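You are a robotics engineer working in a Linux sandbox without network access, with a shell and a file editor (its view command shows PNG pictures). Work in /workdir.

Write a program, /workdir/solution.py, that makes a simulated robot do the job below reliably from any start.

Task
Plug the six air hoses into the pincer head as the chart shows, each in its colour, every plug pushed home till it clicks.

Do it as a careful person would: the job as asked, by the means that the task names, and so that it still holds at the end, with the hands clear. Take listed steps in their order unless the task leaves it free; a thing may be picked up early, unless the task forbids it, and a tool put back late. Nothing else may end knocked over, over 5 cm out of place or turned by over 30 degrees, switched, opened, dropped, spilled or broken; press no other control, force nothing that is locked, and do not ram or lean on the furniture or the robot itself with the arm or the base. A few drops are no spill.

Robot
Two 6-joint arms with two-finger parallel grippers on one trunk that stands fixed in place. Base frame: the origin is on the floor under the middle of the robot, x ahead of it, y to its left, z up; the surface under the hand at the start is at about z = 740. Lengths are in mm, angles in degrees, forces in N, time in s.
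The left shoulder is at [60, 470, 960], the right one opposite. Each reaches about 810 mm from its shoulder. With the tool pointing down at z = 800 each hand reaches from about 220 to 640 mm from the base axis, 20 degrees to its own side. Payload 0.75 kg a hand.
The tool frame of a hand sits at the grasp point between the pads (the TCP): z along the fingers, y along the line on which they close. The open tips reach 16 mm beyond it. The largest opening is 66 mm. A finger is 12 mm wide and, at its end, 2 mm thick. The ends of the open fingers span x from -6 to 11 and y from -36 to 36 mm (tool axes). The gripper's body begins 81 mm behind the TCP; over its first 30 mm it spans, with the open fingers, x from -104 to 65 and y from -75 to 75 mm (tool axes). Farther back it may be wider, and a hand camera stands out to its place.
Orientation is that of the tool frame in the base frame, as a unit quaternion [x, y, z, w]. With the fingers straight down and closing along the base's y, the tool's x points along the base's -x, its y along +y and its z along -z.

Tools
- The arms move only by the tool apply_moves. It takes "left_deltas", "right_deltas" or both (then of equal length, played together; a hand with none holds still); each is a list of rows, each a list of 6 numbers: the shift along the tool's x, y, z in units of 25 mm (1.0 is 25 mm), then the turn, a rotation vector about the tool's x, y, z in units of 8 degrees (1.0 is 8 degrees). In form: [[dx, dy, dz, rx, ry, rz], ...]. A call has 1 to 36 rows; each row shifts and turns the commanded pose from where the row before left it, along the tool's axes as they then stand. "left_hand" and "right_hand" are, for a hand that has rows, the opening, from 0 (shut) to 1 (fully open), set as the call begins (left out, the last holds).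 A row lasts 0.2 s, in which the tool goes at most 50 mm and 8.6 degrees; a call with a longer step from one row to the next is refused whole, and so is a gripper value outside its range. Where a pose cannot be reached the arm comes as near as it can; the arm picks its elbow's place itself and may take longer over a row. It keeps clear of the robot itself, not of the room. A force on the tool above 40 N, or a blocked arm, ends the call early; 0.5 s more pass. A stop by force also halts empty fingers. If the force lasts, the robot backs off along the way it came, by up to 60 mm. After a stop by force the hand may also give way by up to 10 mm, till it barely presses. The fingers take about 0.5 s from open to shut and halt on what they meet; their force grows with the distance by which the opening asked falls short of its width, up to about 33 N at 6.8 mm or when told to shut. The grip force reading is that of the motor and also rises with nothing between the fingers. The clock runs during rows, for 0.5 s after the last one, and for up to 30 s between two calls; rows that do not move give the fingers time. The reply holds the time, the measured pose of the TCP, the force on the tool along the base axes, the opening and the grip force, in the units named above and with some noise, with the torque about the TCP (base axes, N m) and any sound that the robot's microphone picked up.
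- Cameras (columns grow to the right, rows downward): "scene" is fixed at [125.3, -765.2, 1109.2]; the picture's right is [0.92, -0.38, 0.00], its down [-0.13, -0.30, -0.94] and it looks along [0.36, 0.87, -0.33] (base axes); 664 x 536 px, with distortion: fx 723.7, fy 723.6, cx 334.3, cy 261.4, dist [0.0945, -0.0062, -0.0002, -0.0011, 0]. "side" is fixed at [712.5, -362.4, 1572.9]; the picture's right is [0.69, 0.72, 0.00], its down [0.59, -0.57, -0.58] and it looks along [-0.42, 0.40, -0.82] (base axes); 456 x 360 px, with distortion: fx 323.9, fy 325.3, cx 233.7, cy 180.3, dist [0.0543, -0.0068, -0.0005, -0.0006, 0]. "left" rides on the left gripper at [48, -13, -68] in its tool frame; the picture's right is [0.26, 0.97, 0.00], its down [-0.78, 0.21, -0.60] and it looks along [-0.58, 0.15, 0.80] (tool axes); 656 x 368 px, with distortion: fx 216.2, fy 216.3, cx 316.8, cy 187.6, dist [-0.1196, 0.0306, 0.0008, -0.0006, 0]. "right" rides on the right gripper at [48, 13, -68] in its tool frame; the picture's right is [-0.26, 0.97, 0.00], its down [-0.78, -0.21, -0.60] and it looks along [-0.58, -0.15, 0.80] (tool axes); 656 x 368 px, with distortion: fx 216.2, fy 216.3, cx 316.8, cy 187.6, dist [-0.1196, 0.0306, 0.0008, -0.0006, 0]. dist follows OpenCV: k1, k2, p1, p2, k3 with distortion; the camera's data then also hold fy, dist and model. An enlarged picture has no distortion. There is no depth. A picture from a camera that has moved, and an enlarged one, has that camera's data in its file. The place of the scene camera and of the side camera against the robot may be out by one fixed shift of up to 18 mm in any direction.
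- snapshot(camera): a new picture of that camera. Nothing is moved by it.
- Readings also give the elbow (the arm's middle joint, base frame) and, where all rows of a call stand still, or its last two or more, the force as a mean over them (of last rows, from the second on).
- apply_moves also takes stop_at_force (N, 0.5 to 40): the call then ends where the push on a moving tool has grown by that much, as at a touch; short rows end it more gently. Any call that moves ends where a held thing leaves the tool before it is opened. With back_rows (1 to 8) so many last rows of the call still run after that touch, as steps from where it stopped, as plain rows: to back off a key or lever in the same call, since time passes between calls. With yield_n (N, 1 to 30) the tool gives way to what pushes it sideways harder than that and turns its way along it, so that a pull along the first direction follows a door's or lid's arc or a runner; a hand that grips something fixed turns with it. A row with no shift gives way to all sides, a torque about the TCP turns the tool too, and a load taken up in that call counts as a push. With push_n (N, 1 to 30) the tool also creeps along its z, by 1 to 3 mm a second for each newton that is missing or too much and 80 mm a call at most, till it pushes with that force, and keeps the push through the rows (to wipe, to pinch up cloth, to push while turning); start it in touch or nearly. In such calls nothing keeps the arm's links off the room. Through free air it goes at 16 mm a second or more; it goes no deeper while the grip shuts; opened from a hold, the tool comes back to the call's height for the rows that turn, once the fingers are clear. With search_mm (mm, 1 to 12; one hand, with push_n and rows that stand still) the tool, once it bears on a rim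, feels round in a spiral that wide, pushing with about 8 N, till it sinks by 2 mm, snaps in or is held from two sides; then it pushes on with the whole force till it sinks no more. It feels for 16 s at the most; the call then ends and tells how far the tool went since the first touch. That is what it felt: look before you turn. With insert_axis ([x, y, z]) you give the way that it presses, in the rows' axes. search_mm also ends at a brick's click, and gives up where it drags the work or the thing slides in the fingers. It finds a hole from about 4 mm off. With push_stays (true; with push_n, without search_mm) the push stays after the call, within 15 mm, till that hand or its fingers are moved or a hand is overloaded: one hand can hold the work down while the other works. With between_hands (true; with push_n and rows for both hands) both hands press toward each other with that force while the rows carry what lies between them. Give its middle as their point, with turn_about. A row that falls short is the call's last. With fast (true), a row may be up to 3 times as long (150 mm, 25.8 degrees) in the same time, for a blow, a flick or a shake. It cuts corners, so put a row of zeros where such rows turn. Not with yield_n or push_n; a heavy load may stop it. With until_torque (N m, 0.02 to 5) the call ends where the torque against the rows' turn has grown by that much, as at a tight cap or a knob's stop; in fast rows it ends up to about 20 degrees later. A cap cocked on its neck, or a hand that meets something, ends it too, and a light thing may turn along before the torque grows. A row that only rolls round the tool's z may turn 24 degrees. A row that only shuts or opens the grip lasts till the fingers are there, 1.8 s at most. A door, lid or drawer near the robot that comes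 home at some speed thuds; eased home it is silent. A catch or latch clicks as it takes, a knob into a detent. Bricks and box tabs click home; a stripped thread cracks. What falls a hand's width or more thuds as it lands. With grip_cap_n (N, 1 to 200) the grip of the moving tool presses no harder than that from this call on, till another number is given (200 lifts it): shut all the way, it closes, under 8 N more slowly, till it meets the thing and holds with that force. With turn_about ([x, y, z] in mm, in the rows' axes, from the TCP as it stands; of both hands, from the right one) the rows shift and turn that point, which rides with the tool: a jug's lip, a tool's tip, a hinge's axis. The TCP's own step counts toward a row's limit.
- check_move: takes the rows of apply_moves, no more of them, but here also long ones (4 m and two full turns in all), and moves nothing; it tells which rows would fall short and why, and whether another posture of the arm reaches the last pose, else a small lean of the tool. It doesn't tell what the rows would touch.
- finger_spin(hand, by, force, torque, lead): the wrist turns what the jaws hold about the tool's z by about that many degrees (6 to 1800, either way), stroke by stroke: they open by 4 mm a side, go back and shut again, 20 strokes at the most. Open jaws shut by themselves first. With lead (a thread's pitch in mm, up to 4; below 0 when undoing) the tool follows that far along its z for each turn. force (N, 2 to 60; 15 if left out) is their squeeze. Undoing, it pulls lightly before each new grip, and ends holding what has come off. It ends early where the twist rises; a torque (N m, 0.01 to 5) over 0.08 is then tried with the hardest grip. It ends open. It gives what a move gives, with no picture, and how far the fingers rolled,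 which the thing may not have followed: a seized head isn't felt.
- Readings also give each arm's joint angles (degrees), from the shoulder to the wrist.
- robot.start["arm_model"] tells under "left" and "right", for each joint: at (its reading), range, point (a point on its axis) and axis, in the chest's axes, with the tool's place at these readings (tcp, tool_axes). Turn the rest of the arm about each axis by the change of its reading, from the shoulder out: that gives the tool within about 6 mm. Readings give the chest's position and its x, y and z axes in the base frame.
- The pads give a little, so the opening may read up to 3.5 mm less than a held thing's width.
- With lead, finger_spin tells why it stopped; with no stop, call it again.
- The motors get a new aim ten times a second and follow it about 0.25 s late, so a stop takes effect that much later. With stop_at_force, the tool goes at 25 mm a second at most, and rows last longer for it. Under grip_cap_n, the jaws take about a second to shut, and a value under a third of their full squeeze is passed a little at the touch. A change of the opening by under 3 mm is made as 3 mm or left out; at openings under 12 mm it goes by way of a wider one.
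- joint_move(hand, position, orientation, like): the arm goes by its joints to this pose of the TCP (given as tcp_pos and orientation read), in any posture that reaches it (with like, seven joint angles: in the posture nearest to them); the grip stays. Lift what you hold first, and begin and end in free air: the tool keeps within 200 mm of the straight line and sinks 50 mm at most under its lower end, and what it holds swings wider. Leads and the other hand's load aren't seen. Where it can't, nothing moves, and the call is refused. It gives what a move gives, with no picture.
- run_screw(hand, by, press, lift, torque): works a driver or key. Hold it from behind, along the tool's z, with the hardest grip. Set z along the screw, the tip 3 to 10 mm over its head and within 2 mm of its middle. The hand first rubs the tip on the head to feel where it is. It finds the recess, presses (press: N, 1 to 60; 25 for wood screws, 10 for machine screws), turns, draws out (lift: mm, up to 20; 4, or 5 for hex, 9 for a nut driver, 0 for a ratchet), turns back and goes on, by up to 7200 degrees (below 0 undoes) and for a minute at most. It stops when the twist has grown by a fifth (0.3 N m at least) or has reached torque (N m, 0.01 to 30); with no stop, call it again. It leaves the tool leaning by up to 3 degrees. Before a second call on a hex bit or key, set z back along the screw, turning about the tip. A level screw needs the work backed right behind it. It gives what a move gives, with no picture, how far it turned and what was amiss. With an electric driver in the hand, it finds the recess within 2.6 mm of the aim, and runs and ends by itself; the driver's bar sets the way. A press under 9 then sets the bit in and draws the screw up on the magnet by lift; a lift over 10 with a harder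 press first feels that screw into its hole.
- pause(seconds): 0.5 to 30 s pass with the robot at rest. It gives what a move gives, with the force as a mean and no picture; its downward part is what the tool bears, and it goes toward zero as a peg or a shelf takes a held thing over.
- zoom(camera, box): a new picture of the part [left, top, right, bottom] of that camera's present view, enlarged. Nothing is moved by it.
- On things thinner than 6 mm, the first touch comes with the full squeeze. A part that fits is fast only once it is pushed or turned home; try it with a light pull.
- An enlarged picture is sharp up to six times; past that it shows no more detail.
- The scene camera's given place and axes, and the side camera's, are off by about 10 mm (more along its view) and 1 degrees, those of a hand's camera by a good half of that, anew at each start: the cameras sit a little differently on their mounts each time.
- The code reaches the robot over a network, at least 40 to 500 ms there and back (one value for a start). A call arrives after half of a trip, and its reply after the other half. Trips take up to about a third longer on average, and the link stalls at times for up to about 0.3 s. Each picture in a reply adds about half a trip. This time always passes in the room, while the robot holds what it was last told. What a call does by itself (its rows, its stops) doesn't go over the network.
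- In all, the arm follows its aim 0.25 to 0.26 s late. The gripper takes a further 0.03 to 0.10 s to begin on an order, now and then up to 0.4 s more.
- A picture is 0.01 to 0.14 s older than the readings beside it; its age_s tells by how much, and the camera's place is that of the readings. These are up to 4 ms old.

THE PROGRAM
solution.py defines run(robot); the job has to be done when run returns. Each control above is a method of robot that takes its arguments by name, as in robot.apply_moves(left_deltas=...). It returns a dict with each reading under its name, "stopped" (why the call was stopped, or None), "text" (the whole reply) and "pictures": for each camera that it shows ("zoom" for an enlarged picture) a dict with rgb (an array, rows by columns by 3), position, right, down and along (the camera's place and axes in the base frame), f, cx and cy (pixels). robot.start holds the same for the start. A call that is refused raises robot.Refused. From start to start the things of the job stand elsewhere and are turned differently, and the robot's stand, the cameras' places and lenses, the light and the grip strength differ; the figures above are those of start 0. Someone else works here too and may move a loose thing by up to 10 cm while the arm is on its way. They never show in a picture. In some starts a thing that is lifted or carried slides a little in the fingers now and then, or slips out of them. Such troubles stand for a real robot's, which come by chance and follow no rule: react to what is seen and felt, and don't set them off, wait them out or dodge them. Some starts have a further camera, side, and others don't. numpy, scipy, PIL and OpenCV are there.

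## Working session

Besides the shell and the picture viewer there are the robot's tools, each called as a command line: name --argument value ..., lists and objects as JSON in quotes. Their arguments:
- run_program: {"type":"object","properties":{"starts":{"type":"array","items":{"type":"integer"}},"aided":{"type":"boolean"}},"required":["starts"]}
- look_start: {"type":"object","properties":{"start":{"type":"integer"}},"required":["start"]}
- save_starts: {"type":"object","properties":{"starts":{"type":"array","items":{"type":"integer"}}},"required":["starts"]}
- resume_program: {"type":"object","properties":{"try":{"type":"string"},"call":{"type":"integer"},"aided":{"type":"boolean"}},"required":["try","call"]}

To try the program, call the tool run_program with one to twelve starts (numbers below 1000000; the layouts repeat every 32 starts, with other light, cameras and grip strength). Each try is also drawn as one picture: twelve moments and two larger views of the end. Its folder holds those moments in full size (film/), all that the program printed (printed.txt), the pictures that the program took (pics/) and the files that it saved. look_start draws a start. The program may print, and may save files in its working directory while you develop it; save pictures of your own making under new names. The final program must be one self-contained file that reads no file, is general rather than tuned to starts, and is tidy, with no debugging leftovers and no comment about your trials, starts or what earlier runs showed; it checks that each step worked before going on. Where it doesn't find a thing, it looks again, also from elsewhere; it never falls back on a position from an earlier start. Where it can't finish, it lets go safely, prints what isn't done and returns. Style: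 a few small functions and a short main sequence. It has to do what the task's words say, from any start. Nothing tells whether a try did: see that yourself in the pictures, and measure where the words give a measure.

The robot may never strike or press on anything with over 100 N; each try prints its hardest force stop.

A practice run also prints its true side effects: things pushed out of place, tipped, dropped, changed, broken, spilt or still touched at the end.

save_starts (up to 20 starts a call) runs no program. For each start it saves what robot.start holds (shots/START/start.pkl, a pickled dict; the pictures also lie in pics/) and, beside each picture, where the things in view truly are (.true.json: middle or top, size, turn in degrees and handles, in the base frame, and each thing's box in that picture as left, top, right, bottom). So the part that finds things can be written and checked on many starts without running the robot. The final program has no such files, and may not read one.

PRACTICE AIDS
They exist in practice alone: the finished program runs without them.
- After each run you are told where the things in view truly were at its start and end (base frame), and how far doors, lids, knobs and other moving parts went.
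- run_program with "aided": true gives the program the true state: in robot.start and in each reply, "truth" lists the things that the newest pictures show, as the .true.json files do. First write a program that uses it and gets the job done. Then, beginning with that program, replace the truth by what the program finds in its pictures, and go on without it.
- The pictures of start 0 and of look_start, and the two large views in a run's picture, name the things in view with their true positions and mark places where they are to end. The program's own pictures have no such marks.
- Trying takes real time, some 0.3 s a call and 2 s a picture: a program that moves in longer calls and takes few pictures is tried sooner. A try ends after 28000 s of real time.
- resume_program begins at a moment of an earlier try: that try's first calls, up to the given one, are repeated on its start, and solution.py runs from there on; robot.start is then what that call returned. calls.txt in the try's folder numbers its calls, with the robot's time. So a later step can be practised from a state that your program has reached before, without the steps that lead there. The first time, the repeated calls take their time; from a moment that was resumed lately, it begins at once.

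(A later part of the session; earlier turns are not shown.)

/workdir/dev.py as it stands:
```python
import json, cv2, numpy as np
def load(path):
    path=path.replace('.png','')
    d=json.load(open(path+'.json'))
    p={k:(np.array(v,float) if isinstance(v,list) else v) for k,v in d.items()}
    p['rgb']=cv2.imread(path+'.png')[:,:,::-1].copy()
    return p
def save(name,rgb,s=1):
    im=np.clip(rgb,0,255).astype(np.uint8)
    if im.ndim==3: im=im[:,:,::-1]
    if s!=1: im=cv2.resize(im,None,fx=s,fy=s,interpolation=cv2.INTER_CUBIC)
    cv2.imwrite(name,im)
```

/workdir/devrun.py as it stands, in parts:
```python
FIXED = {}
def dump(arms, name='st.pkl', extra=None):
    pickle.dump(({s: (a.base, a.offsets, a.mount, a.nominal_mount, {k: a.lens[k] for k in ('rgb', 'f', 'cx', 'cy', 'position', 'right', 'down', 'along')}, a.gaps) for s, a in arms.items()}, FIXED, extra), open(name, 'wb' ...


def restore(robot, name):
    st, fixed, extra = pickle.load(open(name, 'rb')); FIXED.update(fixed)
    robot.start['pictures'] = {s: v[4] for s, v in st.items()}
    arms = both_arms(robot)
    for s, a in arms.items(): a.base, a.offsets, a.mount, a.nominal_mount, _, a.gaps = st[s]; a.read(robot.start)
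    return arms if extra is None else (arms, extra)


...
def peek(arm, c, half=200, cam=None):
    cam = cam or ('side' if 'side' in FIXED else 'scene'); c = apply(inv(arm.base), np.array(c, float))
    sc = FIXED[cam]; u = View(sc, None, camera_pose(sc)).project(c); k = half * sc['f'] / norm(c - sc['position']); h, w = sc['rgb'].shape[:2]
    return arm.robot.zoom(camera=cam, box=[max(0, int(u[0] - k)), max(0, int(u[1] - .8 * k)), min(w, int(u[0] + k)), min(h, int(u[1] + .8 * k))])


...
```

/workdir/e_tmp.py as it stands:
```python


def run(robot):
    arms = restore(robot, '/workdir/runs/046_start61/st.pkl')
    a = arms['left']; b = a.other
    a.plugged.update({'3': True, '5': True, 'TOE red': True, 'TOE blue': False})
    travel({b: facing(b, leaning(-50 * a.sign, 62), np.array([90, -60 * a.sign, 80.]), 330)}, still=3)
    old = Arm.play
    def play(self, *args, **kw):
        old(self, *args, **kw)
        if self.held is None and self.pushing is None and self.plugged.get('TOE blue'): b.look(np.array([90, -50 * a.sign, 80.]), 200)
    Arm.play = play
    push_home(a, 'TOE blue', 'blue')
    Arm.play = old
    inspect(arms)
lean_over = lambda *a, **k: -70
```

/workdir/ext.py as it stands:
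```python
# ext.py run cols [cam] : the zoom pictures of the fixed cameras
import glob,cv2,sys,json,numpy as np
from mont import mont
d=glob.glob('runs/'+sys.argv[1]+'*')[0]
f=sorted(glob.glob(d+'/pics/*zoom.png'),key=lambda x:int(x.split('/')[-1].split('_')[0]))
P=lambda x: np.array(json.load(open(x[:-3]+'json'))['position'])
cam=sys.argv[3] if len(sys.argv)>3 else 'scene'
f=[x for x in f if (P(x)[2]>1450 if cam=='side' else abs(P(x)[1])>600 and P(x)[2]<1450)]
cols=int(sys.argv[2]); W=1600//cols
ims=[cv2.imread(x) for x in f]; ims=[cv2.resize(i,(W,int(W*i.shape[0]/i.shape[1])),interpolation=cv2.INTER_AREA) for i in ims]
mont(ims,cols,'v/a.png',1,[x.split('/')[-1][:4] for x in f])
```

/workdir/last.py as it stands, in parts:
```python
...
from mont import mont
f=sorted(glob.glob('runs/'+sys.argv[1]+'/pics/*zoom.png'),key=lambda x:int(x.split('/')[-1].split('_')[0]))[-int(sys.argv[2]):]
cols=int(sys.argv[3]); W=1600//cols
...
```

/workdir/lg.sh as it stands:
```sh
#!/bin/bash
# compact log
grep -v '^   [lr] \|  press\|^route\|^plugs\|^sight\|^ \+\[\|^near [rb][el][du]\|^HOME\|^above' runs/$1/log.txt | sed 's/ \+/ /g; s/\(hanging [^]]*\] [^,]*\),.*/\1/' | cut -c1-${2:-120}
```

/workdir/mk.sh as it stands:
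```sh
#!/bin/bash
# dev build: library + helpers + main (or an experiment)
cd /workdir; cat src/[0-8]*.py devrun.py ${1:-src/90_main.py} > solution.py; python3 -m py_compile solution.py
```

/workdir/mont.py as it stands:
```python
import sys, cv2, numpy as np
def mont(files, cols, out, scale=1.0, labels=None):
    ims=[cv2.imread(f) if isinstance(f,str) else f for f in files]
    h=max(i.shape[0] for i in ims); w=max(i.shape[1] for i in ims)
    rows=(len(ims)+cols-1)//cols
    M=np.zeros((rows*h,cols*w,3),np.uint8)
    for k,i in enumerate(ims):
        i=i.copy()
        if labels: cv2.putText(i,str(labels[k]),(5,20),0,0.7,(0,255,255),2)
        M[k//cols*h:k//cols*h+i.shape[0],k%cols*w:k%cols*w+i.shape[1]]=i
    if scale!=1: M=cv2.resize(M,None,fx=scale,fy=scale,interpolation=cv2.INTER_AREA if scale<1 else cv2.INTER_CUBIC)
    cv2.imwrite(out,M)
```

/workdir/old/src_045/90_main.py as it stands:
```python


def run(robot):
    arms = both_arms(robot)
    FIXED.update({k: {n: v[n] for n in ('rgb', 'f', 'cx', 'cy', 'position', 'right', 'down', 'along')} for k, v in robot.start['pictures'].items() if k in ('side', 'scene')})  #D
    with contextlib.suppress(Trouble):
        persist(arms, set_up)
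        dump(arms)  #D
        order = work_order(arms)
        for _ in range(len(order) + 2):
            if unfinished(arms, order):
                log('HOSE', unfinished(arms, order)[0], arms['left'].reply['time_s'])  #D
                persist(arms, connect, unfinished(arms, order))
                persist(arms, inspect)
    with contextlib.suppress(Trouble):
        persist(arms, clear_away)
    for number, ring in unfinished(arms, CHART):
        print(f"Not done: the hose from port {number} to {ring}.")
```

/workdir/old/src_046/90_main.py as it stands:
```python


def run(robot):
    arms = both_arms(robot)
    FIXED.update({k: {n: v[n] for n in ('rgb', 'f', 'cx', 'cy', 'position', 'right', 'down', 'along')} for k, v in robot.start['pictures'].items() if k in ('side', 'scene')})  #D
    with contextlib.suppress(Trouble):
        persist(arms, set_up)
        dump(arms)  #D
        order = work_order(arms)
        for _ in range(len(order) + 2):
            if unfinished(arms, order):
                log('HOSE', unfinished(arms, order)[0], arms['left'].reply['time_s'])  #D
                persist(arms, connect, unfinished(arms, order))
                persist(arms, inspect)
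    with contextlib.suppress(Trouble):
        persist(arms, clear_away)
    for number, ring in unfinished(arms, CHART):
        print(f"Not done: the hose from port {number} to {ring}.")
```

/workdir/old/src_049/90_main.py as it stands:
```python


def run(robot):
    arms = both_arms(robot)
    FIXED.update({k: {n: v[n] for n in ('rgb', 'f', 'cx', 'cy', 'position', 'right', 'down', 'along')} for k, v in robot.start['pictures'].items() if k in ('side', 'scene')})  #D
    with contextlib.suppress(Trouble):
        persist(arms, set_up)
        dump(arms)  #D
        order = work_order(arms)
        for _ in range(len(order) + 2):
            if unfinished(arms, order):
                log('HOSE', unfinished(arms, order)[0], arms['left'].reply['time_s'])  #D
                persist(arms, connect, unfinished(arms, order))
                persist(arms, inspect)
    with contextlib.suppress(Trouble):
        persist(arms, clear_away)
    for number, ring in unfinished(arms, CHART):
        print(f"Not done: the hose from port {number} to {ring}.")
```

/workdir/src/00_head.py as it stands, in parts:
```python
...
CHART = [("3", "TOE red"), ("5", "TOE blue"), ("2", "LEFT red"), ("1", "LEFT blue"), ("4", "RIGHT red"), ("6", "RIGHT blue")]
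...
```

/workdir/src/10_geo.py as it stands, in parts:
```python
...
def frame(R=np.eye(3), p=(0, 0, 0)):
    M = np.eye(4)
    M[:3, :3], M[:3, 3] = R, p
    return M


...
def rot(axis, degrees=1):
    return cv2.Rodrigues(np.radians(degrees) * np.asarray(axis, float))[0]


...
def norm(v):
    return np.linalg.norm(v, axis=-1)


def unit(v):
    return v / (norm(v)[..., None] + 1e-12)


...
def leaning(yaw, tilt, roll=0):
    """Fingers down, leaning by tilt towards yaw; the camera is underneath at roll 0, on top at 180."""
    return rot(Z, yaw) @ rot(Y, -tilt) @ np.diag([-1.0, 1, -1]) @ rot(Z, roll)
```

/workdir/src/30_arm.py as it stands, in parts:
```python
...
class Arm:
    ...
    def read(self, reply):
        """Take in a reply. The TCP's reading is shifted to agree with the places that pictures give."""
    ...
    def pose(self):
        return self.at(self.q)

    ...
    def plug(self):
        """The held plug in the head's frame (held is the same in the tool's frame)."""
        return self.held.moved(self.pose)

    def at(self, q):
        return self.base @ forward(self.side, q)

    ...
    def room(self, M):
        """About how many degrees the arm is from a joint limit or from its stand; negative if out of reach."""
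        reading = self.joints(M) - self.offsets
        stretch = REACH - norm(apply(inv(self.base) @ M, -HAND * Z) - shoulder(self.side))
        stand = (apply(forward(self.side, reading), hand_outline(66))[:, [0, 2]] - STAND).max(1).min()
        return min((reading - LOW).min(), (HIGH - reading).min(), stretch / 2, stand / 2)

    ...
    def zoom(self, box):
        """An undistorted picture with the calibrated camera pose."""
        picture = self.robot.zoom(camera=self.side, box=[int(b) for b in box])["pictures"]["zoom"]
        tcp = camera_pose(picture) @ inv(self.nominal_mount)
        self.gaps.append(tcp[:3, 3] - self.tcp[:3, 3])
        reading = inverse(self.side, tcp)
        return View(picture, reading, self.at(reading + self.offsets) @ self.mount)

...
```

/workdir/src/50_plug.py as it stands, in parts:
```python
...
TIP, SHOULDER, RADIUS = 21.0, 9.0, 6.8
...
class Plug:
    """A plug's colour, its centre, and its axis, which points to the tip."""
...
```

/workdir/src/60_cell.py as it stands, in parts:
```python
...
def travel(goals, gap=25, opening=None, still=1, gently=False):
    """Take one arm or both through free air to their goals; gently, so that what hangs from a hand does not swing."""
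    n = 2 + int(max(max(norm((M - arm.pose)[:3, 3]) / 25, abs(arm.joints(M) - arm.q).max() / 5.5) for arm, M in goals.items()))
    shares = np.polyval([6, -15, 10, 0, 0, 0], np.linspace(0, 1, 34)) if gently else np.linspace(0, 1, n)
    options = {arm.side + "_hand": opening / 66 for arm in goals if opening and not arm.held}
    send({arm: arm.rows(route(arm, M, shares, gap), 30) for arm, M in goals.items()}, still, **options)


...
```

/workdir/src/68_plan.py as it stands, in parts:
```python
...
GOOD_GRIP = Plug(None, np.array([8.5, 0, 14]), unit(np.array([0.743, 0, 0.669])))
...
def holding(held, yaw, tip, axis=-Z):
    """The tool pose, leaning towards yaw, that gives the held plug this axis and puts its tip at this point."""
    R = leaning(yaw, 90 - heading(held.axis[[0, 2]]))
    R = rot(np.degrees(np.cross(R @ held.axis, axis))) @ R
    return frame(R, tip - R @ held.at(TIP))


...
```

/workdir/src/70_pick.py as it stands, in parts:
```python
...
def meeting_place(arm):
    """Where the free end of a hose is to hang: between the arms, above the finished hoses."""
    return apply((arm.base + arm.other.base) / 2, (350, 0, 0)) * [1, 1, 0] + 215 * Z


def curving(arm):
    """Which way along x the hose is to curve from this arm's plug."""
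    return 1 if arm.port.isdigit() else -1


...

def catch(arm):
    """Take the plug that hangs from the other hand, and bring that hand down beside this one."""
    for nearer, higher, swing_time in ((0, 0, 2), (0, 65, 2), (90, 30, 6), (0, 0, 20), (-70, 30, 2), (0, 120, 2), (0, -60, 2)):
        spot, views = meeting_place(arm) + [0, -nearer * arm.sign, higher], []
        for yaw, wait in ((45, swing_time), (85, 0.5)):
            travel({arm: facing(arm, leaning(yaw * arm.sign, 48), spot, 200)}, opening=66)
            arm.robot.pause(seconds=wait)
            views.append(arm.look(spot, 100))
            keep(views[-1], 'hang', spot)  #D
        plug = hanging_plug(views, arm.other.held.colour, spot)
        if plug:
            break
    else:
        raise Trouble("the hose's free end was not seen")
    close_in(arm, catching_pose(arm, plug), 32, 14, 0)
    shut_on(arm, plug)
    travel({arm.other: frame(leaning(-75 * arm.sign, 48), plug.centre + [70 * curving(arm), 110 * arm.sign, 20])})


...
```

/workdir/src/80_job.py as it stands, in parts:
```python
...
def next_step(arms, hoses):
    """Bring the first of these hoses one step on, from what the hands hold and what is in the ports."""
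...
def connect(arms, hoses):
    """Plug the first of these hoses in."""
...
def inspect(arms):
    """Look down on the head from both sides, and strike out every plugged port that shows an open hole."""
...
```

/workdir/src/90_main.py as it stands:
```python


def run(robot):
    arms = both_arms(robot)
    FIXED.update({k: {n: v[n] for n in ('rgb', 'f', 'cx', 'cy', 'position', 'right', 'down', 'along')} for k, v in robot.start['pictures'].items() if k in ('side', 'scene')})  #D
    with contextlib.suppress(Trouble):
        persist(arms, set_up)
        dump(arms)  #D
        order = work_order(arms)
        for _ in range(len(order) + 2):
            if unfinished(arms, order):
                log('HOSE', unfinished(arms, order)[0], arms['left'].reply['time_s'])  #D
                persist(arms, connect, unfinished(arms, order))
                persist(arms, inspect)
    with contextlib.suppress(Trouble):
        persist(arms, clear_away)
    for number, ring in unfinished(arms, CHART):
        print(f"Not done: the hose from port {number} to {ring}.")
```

View /workdir/v/a.png

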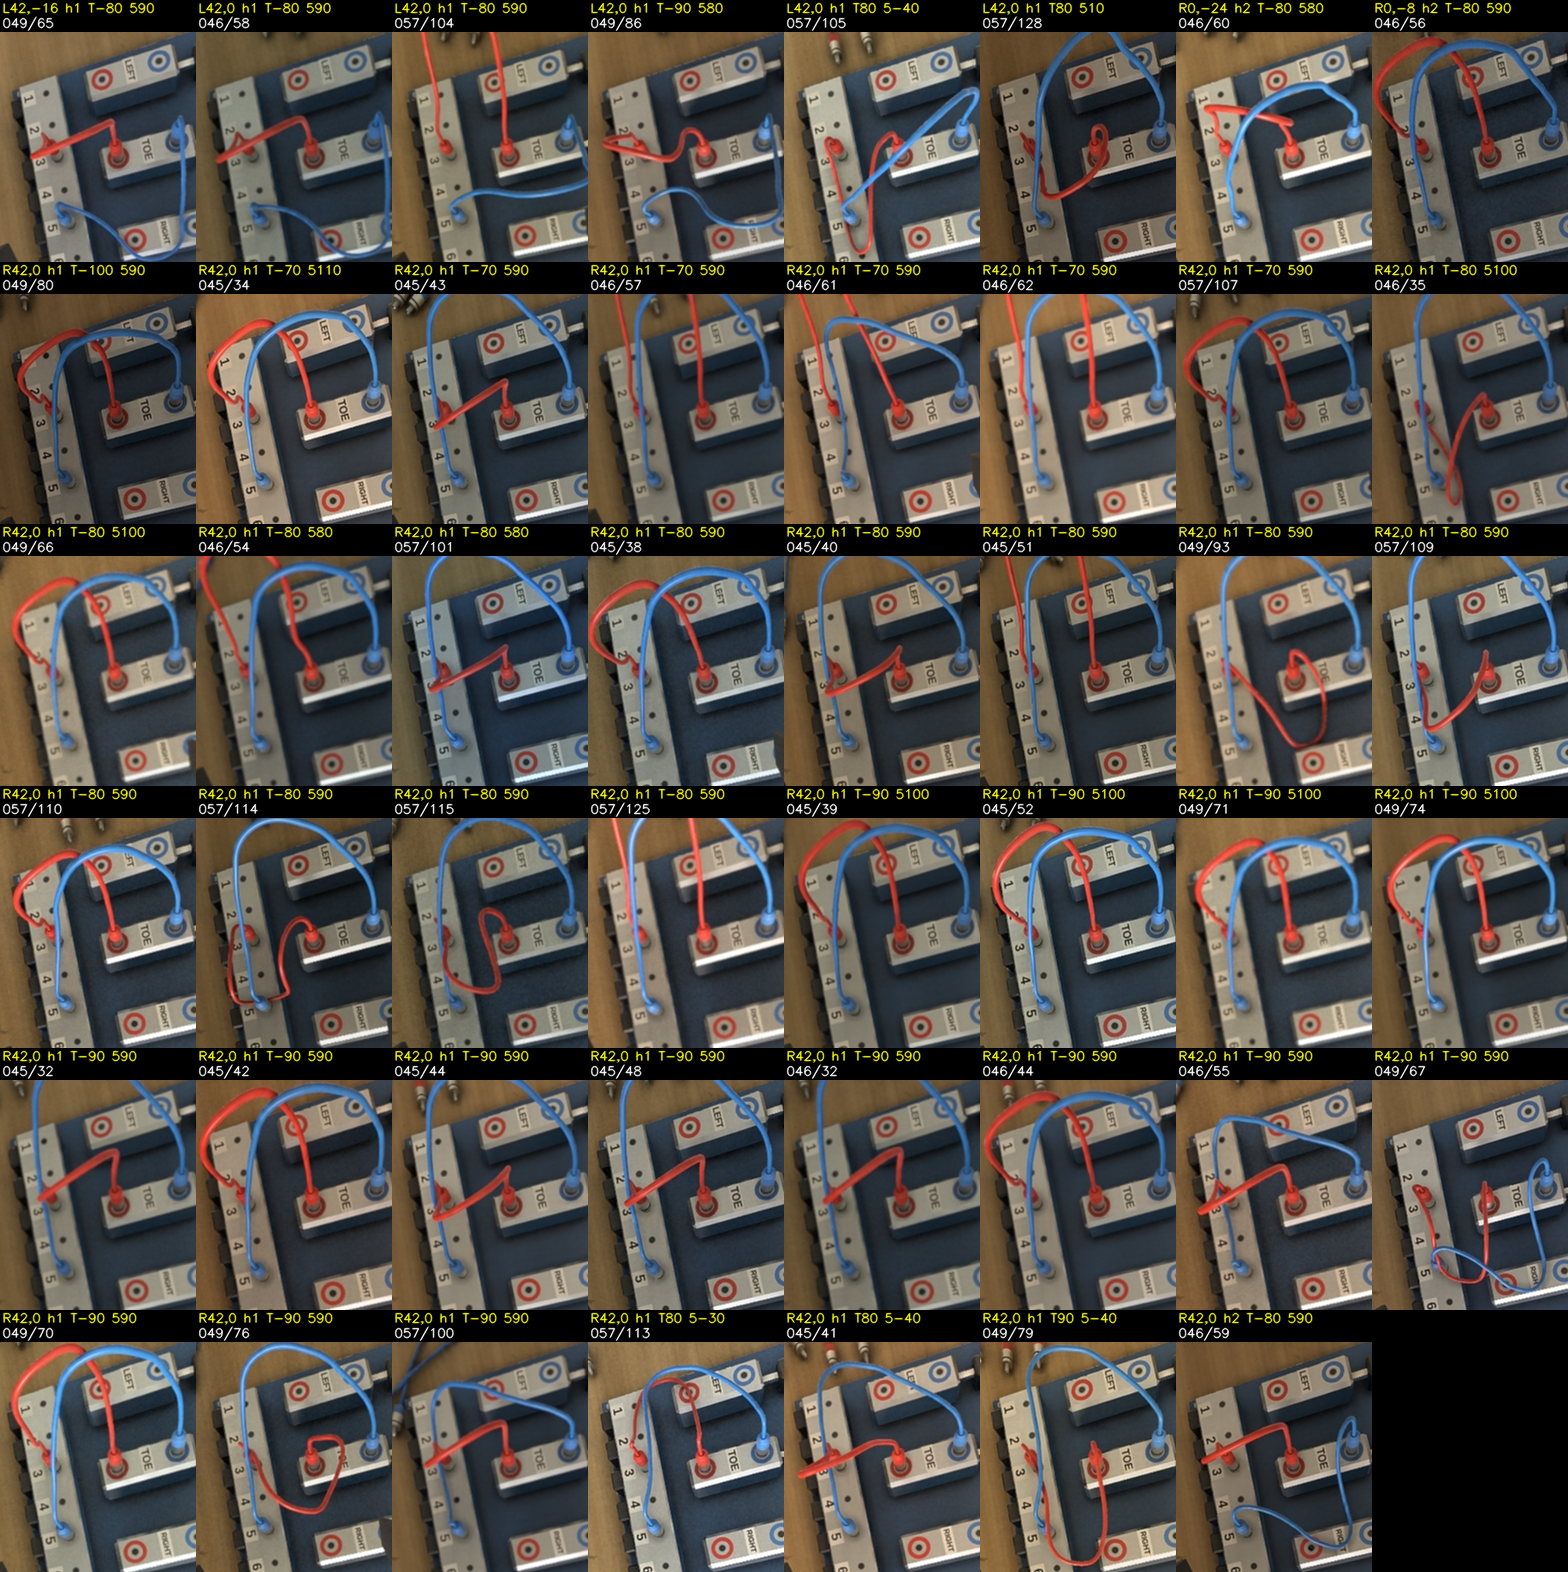

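```bash
cd /workdir && cat lib.py; cat > t_hang.py <<'EOF'
from lib import *
class R: pass
def load(run):
    r=R(); r.start=pickle.load(open('/workdir/shots/0/start.pkl','rb')); return restore(r,f'/workdir/runs/{run}/st.pkl')
for run in ('057_start113','057_start125','057_start128','057_start104'):
    arms=load(run)
    for a in arms.values():
        a.held=GOOD_GRIP
        for a.port in ('3','TOE red'):
            out=[]
            for H in range(0,161,20):
                Rr=leaning(H*a.sign,85,90*a.sign*curving(a))
                M=frame(Rr, meeting_place(a)+305*Z+55*(Rr@a.held.axis)*[1,1,0]-Rr@a.held.centre)
                out.append(int(a.room(M)))
            p=Plug('red',meeting_place(a)+[0,30*a.sign*-1,0],-Z); c=[]
            for yaw in range(0,136,15):
                axis = unit(p.axis - 0.3 * curving(a) * a.sign * rot(Z, yaw * a.sign) @ Y)
                M=holding(GOOD_GRIP, yaw * a.sign, p.at(-6) + (TIP + 6) * axis, axis); c.append(int(min(a.room(M), a.room(M @ frame(p=-55 * Z)))))
            print(run,a.side,a.port,'hang',out,'catch',c)
EOF
python3 t_hang.py
```

```text
import glob,os
exec(''.join(open(f).read() for f in sorted(glob.glob('/workdir/src/[0-8]*.py'))).replace("open('log.txt', 'a')","open('/dev/null','w')")+open('/workdir/devrun.py').read())
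from dev import load,save


class FakeRobot:
    def __init__(s,n=0): s.start=pickle.load(open(f'/workdir/shots/{n}/start.pkl','rb'))
def fake(hx,hy):
    arms=both_arms(FakeRobot())
    for a in arms.values(): a.base=frame(p=(-hx,-hy,-783)); a.mount=a.nominal_mount
    return arms
057_start113 left 3 hang [-15, 8, 20, 4, 17, 26, 6, -17, -43] catch [26, 46, 38, 23, 9, 4, 15, 30, 46, 40]
057_start113 left TOE red hang [9, 28, 15, 5, 19, 6, -18, -44, -67] catch [40, 24, 10, 4, 14, 29, 44, 41, 17, -6]
057_start113 right 3 hang [-17, 6, 21, 4, 17, 25, 5, -19, -44] catch [24, 45, 39, 23, 9, 4, 14, 29, 45, 38]
057_start113 right TOE red hang [7, 26, 15, 5, 20, 4, -20, -45, -69] catch [40, 24, 10, 4, 13, 28, 44, 39, 15, -7]
057_start125 left 3 hang [-16, 7, 22, 6, 20, 23, 3, -20, -46] catch [25, 45, 39, 24, 10, 7, 18, 33, 48, 36]
057_start125 left TOE red hang [8, 27, 15, 7, 20, 2, -22, -47, -71] catch [40, 25, 11, 6, 17, 32, 47, 37, 13, -9]
057_start125 right 3 hang [-15, 9, 21, 2, 16, 26, 7, -17, -43] catch [26, 46, 37, 22, 8, 3, 14, 29, 44, 40]
057_start125 right TOE red hang [9, 28, 13, 4, 13, 6, -18, -44, -67] catch [38, 23, 8, 3, 13, 28, 43, 41, 17, -6]
057_start128 left 3 hang [-17, 6, 19, 8, 22, 22, 2, -22, -48] catch [24, 44, 41, 26, 12, 9, 19, 35, 48, 34]
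057_start128 left TOE red hang [7, 25, 18, 9, 21, 1, -23, -49, -72] catch [43, 27, 13, 8, 18, 34, 48, 35, 11, -11]
057_start128 right 3 hang [-17, 6, 23, 8, 22, 23, 3, -21, -47] catch [24, 44, 41, 26, 12, 9, 20, 35, 48, 35]
057_start128 right TOE red hang [7, 26, 17, 9, 18, 2, -22, -48, -72] catch [42, 27, 13, 8, 19, 34, 48, 36, 12, -10]
057_start104 left 3 hang [-17, 7, 19, 7, 20, 25, 5, -18, -44] catch [24, 43, 42, 27, 12, 7, 17, 33, 48, 37]
057_start104 left TOE red hang [8, 27, 18, 8, 21, 5, -19, -45, -68] catch [43, 28, 13, 7, 16, 31, 47, 38, 16, -6]
057_start104 right 3 hang [-16, 7, 19, 8, 21, 25, 5, -18, -44] catch [25, 43, 42, 27, 13, 8, 19, 34, 49, 36]
057_start104 right TOE red hang [8, 27, 19, 9, 20, 4, -19, -45, -69] catch [44, 28, 14, 8, 18, 33, 48, 37, 15, -7]
```

```bash
cd /workdir && cat > e_roll.py <<'EOF'


def catching_pose(arm, plug):
    yaw = CATCH
    axis = unit(plug.axis - 0.3 * curving(arm) * arm.sign * rot(Z, yaw * arm.sign) @ Y)
    return holding(GOOD_GRIP, yaw * arm.sign, plug.at(-6) + (TIP + 6) * axis, axis)


def hanging_pose(arm):
    R = leaning(HANG * arm.sign, 85, 90 * arm.sign * curving(arm))
    return frame(R, meeting_place(arm) + 305 * Z + 55 * (R @ arm.held.axis) * [1, 1, 0] - R @ arm.held.centre)


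def run(robot):
    arms = restore(robot, '/workdir/runs/RUN/st.pkl')
    def wrap(name):
        old = globals()[name]
        def new(arm, *a, **k):
            r = old(arm, *a, **k)
            for cam in FIXED: peek(arm, [-60, 0, 300] if name == 'catch' else [30, 0, 110], 210, cam)
            return r
        globals()[name] = new
    for n in ('catch', 'start_plug'): wrap(n)
    connect(arms, CHART)
    inspect(arms)
EOF
cat > roll.sh <<'EOF'
#!/bin/bash
sed "s/RUN/$1/; s/HANG/$2/; s/CATCH/$3/" e_roll.py > e_tmp.py && ./mk.sh e_tmp.py
EOF
chmod +x roll.sh; ./roll.sh 057_start113 80 25
```

```text
(no output)
```

resume_program --try "057_start113" --call 72

```text
start 113: the program ran to its end; ended at 426 s after 113 calls; force stops 0; side effects: none; picture: runs/059_start113/film.png
truly, at the start (base frame, mm): blue air hose middle [337.0, 259.0, 743.0]; blue hose plug middle [332.0, 158.0, 747.0], turned 10.0 degrees; blue hose plug middle [375.0, 165.0, 747.0], turned 11.0 degrees; red air hose middle [521.0, 307.0, 743.0]; red hose plug middle [474.0, 218.0, 747.0], turned -15.0 degrees; red hose plug middle [516.0, 206.0, 747.0], turned 164.0 degrees; red air hose middle [644.0, 253.0, 743.0]; red hose plug middle [592.0, 167.0, 747.0], turned -18.0 degrees; red hose plug middle [634.0, 153.0, 747.0], turned 161.0 degrees; red air hose middle [407.0, -363.0, 746.0]; red hose plug middle [357.0, -272.0, 747.0], turned -160.0 degrees; red hose plug middle [393.0, -266.0, 747.0], turned -159.0 degrees; blue air hose middle [468.0, -367.0, 744.0]; blue hose plug middle [456.0, -268.0, 747.0], turned 175.0 degrees; blue hose plug middle [498.0, -270.0, 747.0], turned 176.0 degrees; blue air hose middle [617.0, -369.0, 743.0]
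truly, at the end (base frame, mm): blue air hose middle [337.0, 259.0, 743.0]; blue hose plug middle [332.0, 158.0, 747.0], turned 10.0 degrees; blue hose plug middle [375.0, 165.0, 747.0], turned 11.0 degrees; red air hose middle [521.0, 307.0, 743.0]; red hose plug middle [474.0, 218.0, 747.0], turned -15.0 degrees; red hose plug middle [516.0, 206.0, 747.0], turned 164.0 degrees; red air hose middle [644.0, 253.0, 743.0]; red hose plug middle [592.0, 167.0, 747.0], turned -18.0 degrees; red hose plug middle [634.0, 153.0, 747.0], turned 161.0 degrees; red air hose middle [477.0, 10.0, 807.0]; red hose plug middle [505.0, -50.0, 791.0], turned 73.0 degrees; red hose plug middle [438.0, -30.0, 791.0], turned -71.0 degrees; blue air hose middle [391.0, -320.0, 743.0]; blue hose plug middle [407.0, -218.0, 747.0], turned 147.0 degrees; blue hose plug middle [493.0, -268.0, 747.0], turned -52.0 degrees; blue air hose middle [617.0, -369.0, 743.0]
```

```bash
cd /workdir && ./roll.sh 057_start113 30 60
```

```text
(no output)
```

resume_program --try "057_start113" --call 72

```text
start 113: the program ran to its end; ended at 422 s after 113 calls; force stops 0; side effects: none; picture: runs/060_start113/film.png
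truly, at the start (base frame, mm): blue air hose middle [337.0, 259.0, 743.0]; blue hose plug middle [332.0, 158.0, 747.0], turned 10.0 degrees; blue hose plug middle [375.0, 165.0, 747.0], turned 11.0 degrees; red air hose middle [521.0, 307.0, 743.0]; red hose plug middle [474.0, 218.0, 747.0], turned -15.0 degrees; red hose plug middle [516.0, 206.0, 747.0], turned 164.0 degrees; red air hose middle [644.0, 253.0, 743.0]; red hose plug middle [592.0, 167.0, 747.0], turned -18.0 degrees; red hose plug middle [634.0, 153.0, 747.0], turned 161.0 degrees; red air hose middle [407.0, -363.0, 746.0]; red hose plug middle [357.0, -272.0, 747.0], turned -160.0 degrees; red hose plug middle [393.0, -266.0, 747.0], turned -159.0 degrees; blue air hose middle [468.0, -367.0, 744.0]; blue hose plug middle [456.0, -268.0, 747.0], turned 175.0 degrees; blue hose plug middle [498.0, -270.0, 747.0], turned 176.0 degrees; blue air hose middle [617.0, -369.0, 743.0]
truly, at the end (base frame, mm): blue air hose middle [337.0, 259.0, 743.0]; blue hose plug middle [332.0, 158.0, 747.0], turned 10.0 degrees; blue hose plug middle [375.0, 165.0, 747.0], turned 11.0 degrees; red air hose middle [521.0, 307.0, 743.0]; red hose plug middle [474.0, 218.0, 747.0], turned -15.0 degrees; red hose plug middle [516.0, 206.0, 747.0], turned 164.0 degrees; red air hose middle [644.0, 253.0, 743.0]; red hose plug middle [592.0, 167.0, 747.0], turned -18.0 degrees; red hose plug middle [634.0, 153.0, 747.0], turned 161.0 degrees; red air hose middle [466.0, 6.0, 807.0]; red hose plug middle [505.0, -50.0, 791.0], turned 79.0 degrees; red hose plug middle [438.0, -30.0, 791.0], turned -92.0 degrees; blue air hose middle [386.0, -296.0, 743.0]; blue hose plug middle [440.0, -213.0, 747.0], turned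 124.0 degrees; blue hose plug middle [493.0, -268.0, 747.0], turned -63.0 degrees; blue air hose middle [617.0, -369.0, 743.0]
```

```bash
cd /workdir && python3 ext.py 059 7 side; cp v/a.png v/b1.png; python3 ext.py 060 7 side;  cp v/a.png v/b2.png; python3 ext.py 059 7 scene; cp v/a.png v/b3.png; python3 ext.py 060 7 scene; python3 -c "
import cv2,numpy as np
I=[cv2.imread('v/'+n+'.png') for n in ('b1','b2','b3','a')]
I=[cv2.resize(i[:,:912],None,fx=1.7,fy=1.7) for i in I]
cv2.imwrite('v/a.png',np.vstack(I))"; ./lg.sh 059_start113;  ./lg.sh 060_start113
```

```text
near right red[ -80.8 -223.1 -36.2]h109p0s0.52 (42, 0)
shut [ 8.3 -0. 17. ] [7.4 0. 6.7]
hanging [-88.4 50.1 215. ] [red[-82.9 87.9 219.9]h-87p-81s0.41
shut [ 9.3 -0. 13.9] [ 7.4 -0. 6.7]
PORT TOE red right 80 4 269.0
held [ 9.6 0.1 17.9] tip [24.3 0.2 32.9] ang 45.6 0.2 [0.32, 0.37, 0.38]
started [-0.2 -0.2 -7. ]
stands 0.55
PORT 3 left -80 7 306.4
held [12.6 0.4 16. ] tip [28. 1. 30.3] ang 42.9 1.7 [0.37, 0.38, 0.39]
started [ 0.2 0.4 -6.5]
stands 1.00
PORT 3 left -80 7 344.3
contact [-0.8 -1.8 -2.1]
PORT TOE red right 80 7 375.1
contact [-0.6 1.4 -2.3]
inspect 2.1 1.5 *0.8 2.1 2.2 2.3 1.4 *0.9 2.3 1.1 2.2 2.2
inspect 2.3 1.7 *0.8 2.6 2.8 2.8 1.5 *0.8 2.7 2.6 2.5 2.4
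near right red[ -80.8 -223.1 -36.2]h109p0s0.52 (42, 0)
shut [ 7.7 -0. 16.8] [ 7.4 -0. 6.7]
hanging [-88.4 50.1 215. ] [red[-53.5 74.3 220.8]h-124p-86s0.54
shut [10.4 -0. 13.8] [ 7.5 -0. 6.7]
PORT TOE red right 80 4 268.9
held [ 8.2 -0.3 17. ] tip [23.6 -0.1 31.2] ang 42.8 0.7 [0.46, 0.47, 0.47]
started [ 0.6 0.7 -7.1]
stands 0.62
PORT 3 left -80 7 298.0
held [12.3 0.5 13.6] tip [27.9 1.5 27.6] ang 41.7 2.6 [0.39, 0.41, 0.42]
started [-0. 0.5 -6.6]
stands 1.15
PORT 3 left -80 7 337.4
contact [ 0.2 -1.4 -1.7]
PORT TOE red right 80 7 368.0
contact [ 0.3 1.2 -1.6]
inspect 1.7 2.2 *0.7 2.1 2.2 2.2 2.5 *0.9 2.4 1.3 2.2 2.2
inspect 2.3 2.4 *0.8 2.6 2.9 2.6 2.5 *0.8 2.7 2.6 2.6 2.5Traceback (most recent call last):
  File "/workdir/ext.py", line 11, in <module>
    mont(ims,cols,'v/a.png',1,[x.split('/')[-1][:4] for x in f])
    ~~~~^^^^^^^^^^^^^^^^^^^^^^^^^^^^^^^^^^^^^^^^^^^^^^^^^^^^^^^^
  File "/workdir/mont.py", line 4, in mont
    h=max(i.shape[0] for i in ims); w=max(i.shape[1] for i in ims)
ValueError: max() iterable argument is empty
Traceback (most recent call last):
  File "/workdir/ext.py", line 11, in <module>
    mont(ims,cols,'v/a.png',1,[x.split('/')[-1][:4] for x in f])
    ~~~~^^^^^^^^^^^^^^^^^^^^^^^^^^^^^^^^^^^^^^^^^^^^^^^^^^^^^^^^
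  File "/workdir/mont.py", line 4, in mont
    h=max(i.shape[0] for i in ims); w=max(i.shape[1] for i in ims)
ValueError: max() iterable argument is empty
```

View /workdir/v/a.png

```text
read_image /workdir/v/a.png failed: ret.returncode=1, ret.stderr=b'convert: the picture is 1550x5970 pixels; each side may be at most 4096\n'
```

```bash
cd /workdir && cat > ext.py <<'EOF'
# ext.py cols run... : the zoom pictures of the fixed cameras
import glob,cv2,sys,json,numpy as np
from mont import mont
P=lambda x: np.array(json.load(open(x[:-3]+'json'))['position'])
F=[]
for r in sys.argv[2:]:
    r,_,sel=r.partition(':')
    d=glob.glob('runs/'+r+'*')[0]
    fixed=[P(x) for x in glob.glob(d+'/pics/000_s*.png')] or [P(x) for x in glob.glob('runs/*_'+d.split('_')[-1]+'/pics/000_s*.png')]
    f=sorted(glob.glob(d+'/pics/*zoom.png'),key=lambda x:int(x.split('/')[-1].split('_')[0]))
    f=[x for x in f if any(np.linalg.norm(P(x)-p)<1 for p in fixed)]
    F+=eval('f['+sel.replace(';',':')+']') if sel else f
cols=int(sys.argv[1]); W=1600//cols
ims=[cv2.imread(x) for x in F]; ims=[cv2.resize(i,(W,int(W*i.shape[0]/i.shape[1])),interpolation=cv2.INTER_AREA) for i in ims]
mont(ims,cols,'v/a.png',1,[x.split('/')[1][:4]+x.split('/')[-1][:3] for x in F])
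EOF
python3 ext.py 6 '059:;6' '060:;6'
```

```text
(no output)
```

View /workdir/v/a.png

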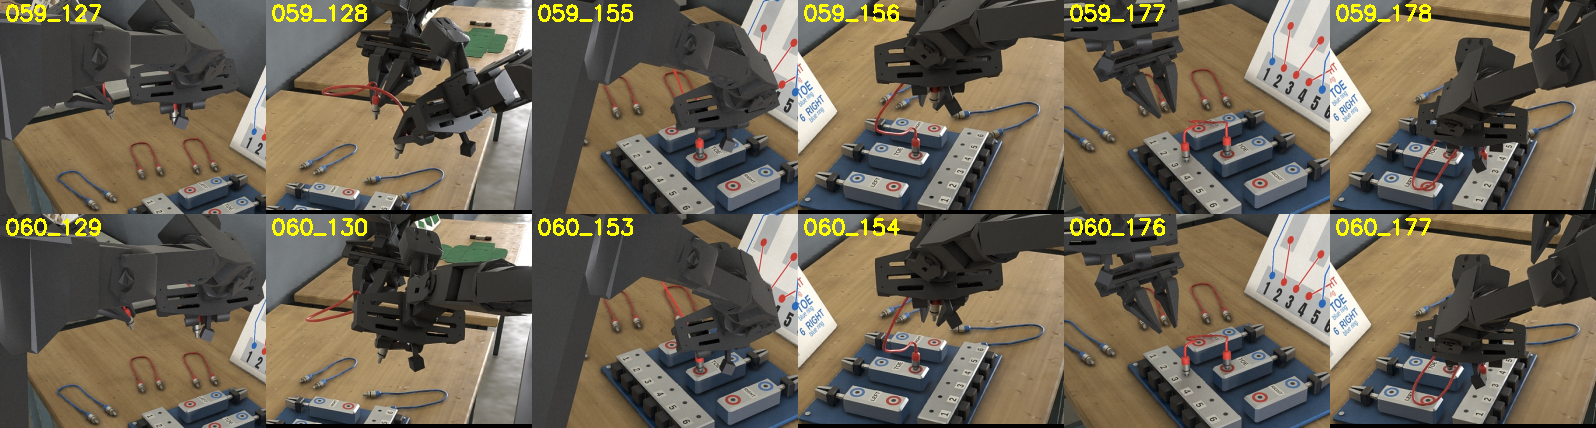

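```bash
cd /workdir && python3 - <<'EOF'
p='src/70_pick.py'
s=open(p).read()
s=s.replace('''    travel({arm.other: frame(leaning(-75 * arm.sign, 48), plug.centre + [70 * curving(arm), 110 * arm.sign, 20])})
''','''    come_down(arm, plug)
''').replace('''def catch(arm):''','''def come_down(arm, plug):
    travel({arm.other: frame(leaning(-75 * arm.sign, 48), plug.centre + [70 * curving(arm), 110 * arm.sign, 20])})


def catch(arm):''')
open(p,'w').write(s)
EOF
cat > e_roll.py <<'EOF'


def come_down(arm, plug):
    o = arm.other
    look = lambda: [peek(arm, [-60, 0, 320], 260, cam) for cam in FIXED]
    look()
    c = plug.centre
    R1 = leaning(-75 * arm.sign, 48)
    R0 = o.pose[:3, :3]
    v = cv2.Rodrigues(R0.T @ R1)[0].ravel()
    for share, p in PATH:
        R = R0 @ cv2.Rodrigues(v * share)[0]
        travel({o: frame(R, c + np.array(p) * [curving(arm), arm.sign, 1] - R @ o.held.centre)})
        look()


def run(robot):
    arms = restore(robot, '/workdir/runs/RUN/st.pkl')
    def wrap(name):
        old = globals()[name]
        def new(arm, *a, **k):
            r = old(arm, *a, **k)
            for cam in FIXED: peek(arm, [30, 0, 110], 210, cam)
            return r
        globals()[name] = new
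    for n in ('start_plug',): wrap(n)
    while len(arms['left'].plugged) < 2: next_step(arms, CHART)
EOF
cat > roll.sh <<'EOF'
#!/bin/bash
sed "s/RUN/$1/; s/PATH/$2/" e_roll.py > e_tmp.py && ./mk.sh e_tmp.py
EOF
./roll.sh 057_start113 "((0.5,(50,170,210)),(1,(70,245,40)),(1,(70,100,10)))"
```

```text
(no output)
```

resume_program --try "057_start113" --call 72

```text
start 113: the program ran to its end; ended at 349 s after 85 calls; force stops 0; side effects: none; picture: runs/061_start113/film.png
truly, at the start (base frame, mm): blue air hose middle [337.0, 259.0, 743.0]; blue hose plug middle [332.0, 158.0, 747.0], turned 10.0 degrees; blue hose plug middle [375.0, 165.0, 747.0], turned 11.0 degrees; red air hose middle [521.0, 307.0, 743.0]; red hose plug middle [474.0, 218.0, 747.0], turned -15.0 degrees; red hose plug middle [516.0, 206.0, 747.0], turned 164.0 degrees; red air hose middle [644.0, 253.0, 743.0]; red hose plug middle [592.0, 167.0, 747.0], turned -18.0 degrees; red hose plug middle [634.0, 153.0, 747.0], turned 161.0 degrees; red air hose middle [407.0, -363.0, 746.0]; red hose plug middle [357.0, -272.0, 747.0], turned -160.0 degrees; red hose plug middle [393.0, -266.0, 747.0], turned -159.0 degrees; blue air hose middle [468.0, -367.0, 744.0]; blue hose plug middle [456.0, -268.0, 747.0], turned 175.0 degrees; blue hose plug middle [498.0, -270.0, 747.0], turned 176.0 degrees; blue air hose middle [617.0, -369.0, 743.0]
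truly, at the end (base frame, mm): blue air hose middle [337.0, 259.0, 743.0]; blue hose plug middle [332.0, 158.0, 747.0], turned 10.0 degrees; blue hose plug middle [375.0, 165.0, 747.0], turned 11.0 degrees; red air hose middle [521.0, 307.0, 743.0]; red hose plug middle [474.0, 218.0, 747.0], turned -15.0 degrees; red hose plug middle [516.0, 206.0, 747.0], turned 164.0 degrees; red air hose middle [644.0, 253.0, 743.0]; red hose plug middle [592.0, 167.0, 747.0], turned -18.0 degrees; red hose plug middle [634.0, 153.0, 747.0], turned 161.0 degrees; red air hose middle [496.0, 7.0, 816.0]; red hose plug middle [505.0, -50.0, 797.0], turned 72.0 degrees; red hose plug middle [438.0, -29.0, 797.0], turned -46.0 degrees; blue air hose middle [390.0, -314.0, 743.0]; blue hose plug middle [417.0, -217.0, 747.0], turned 139.0 degrees; blue hose plug middle [495.0, -269.0, 747.0], turned -55.0 degrees; blue air hose middle [617.0, -369.0, 743.0]
```

```bash
cd /workdir && python3 ext.py 4 061
```

```text
(no output)
```

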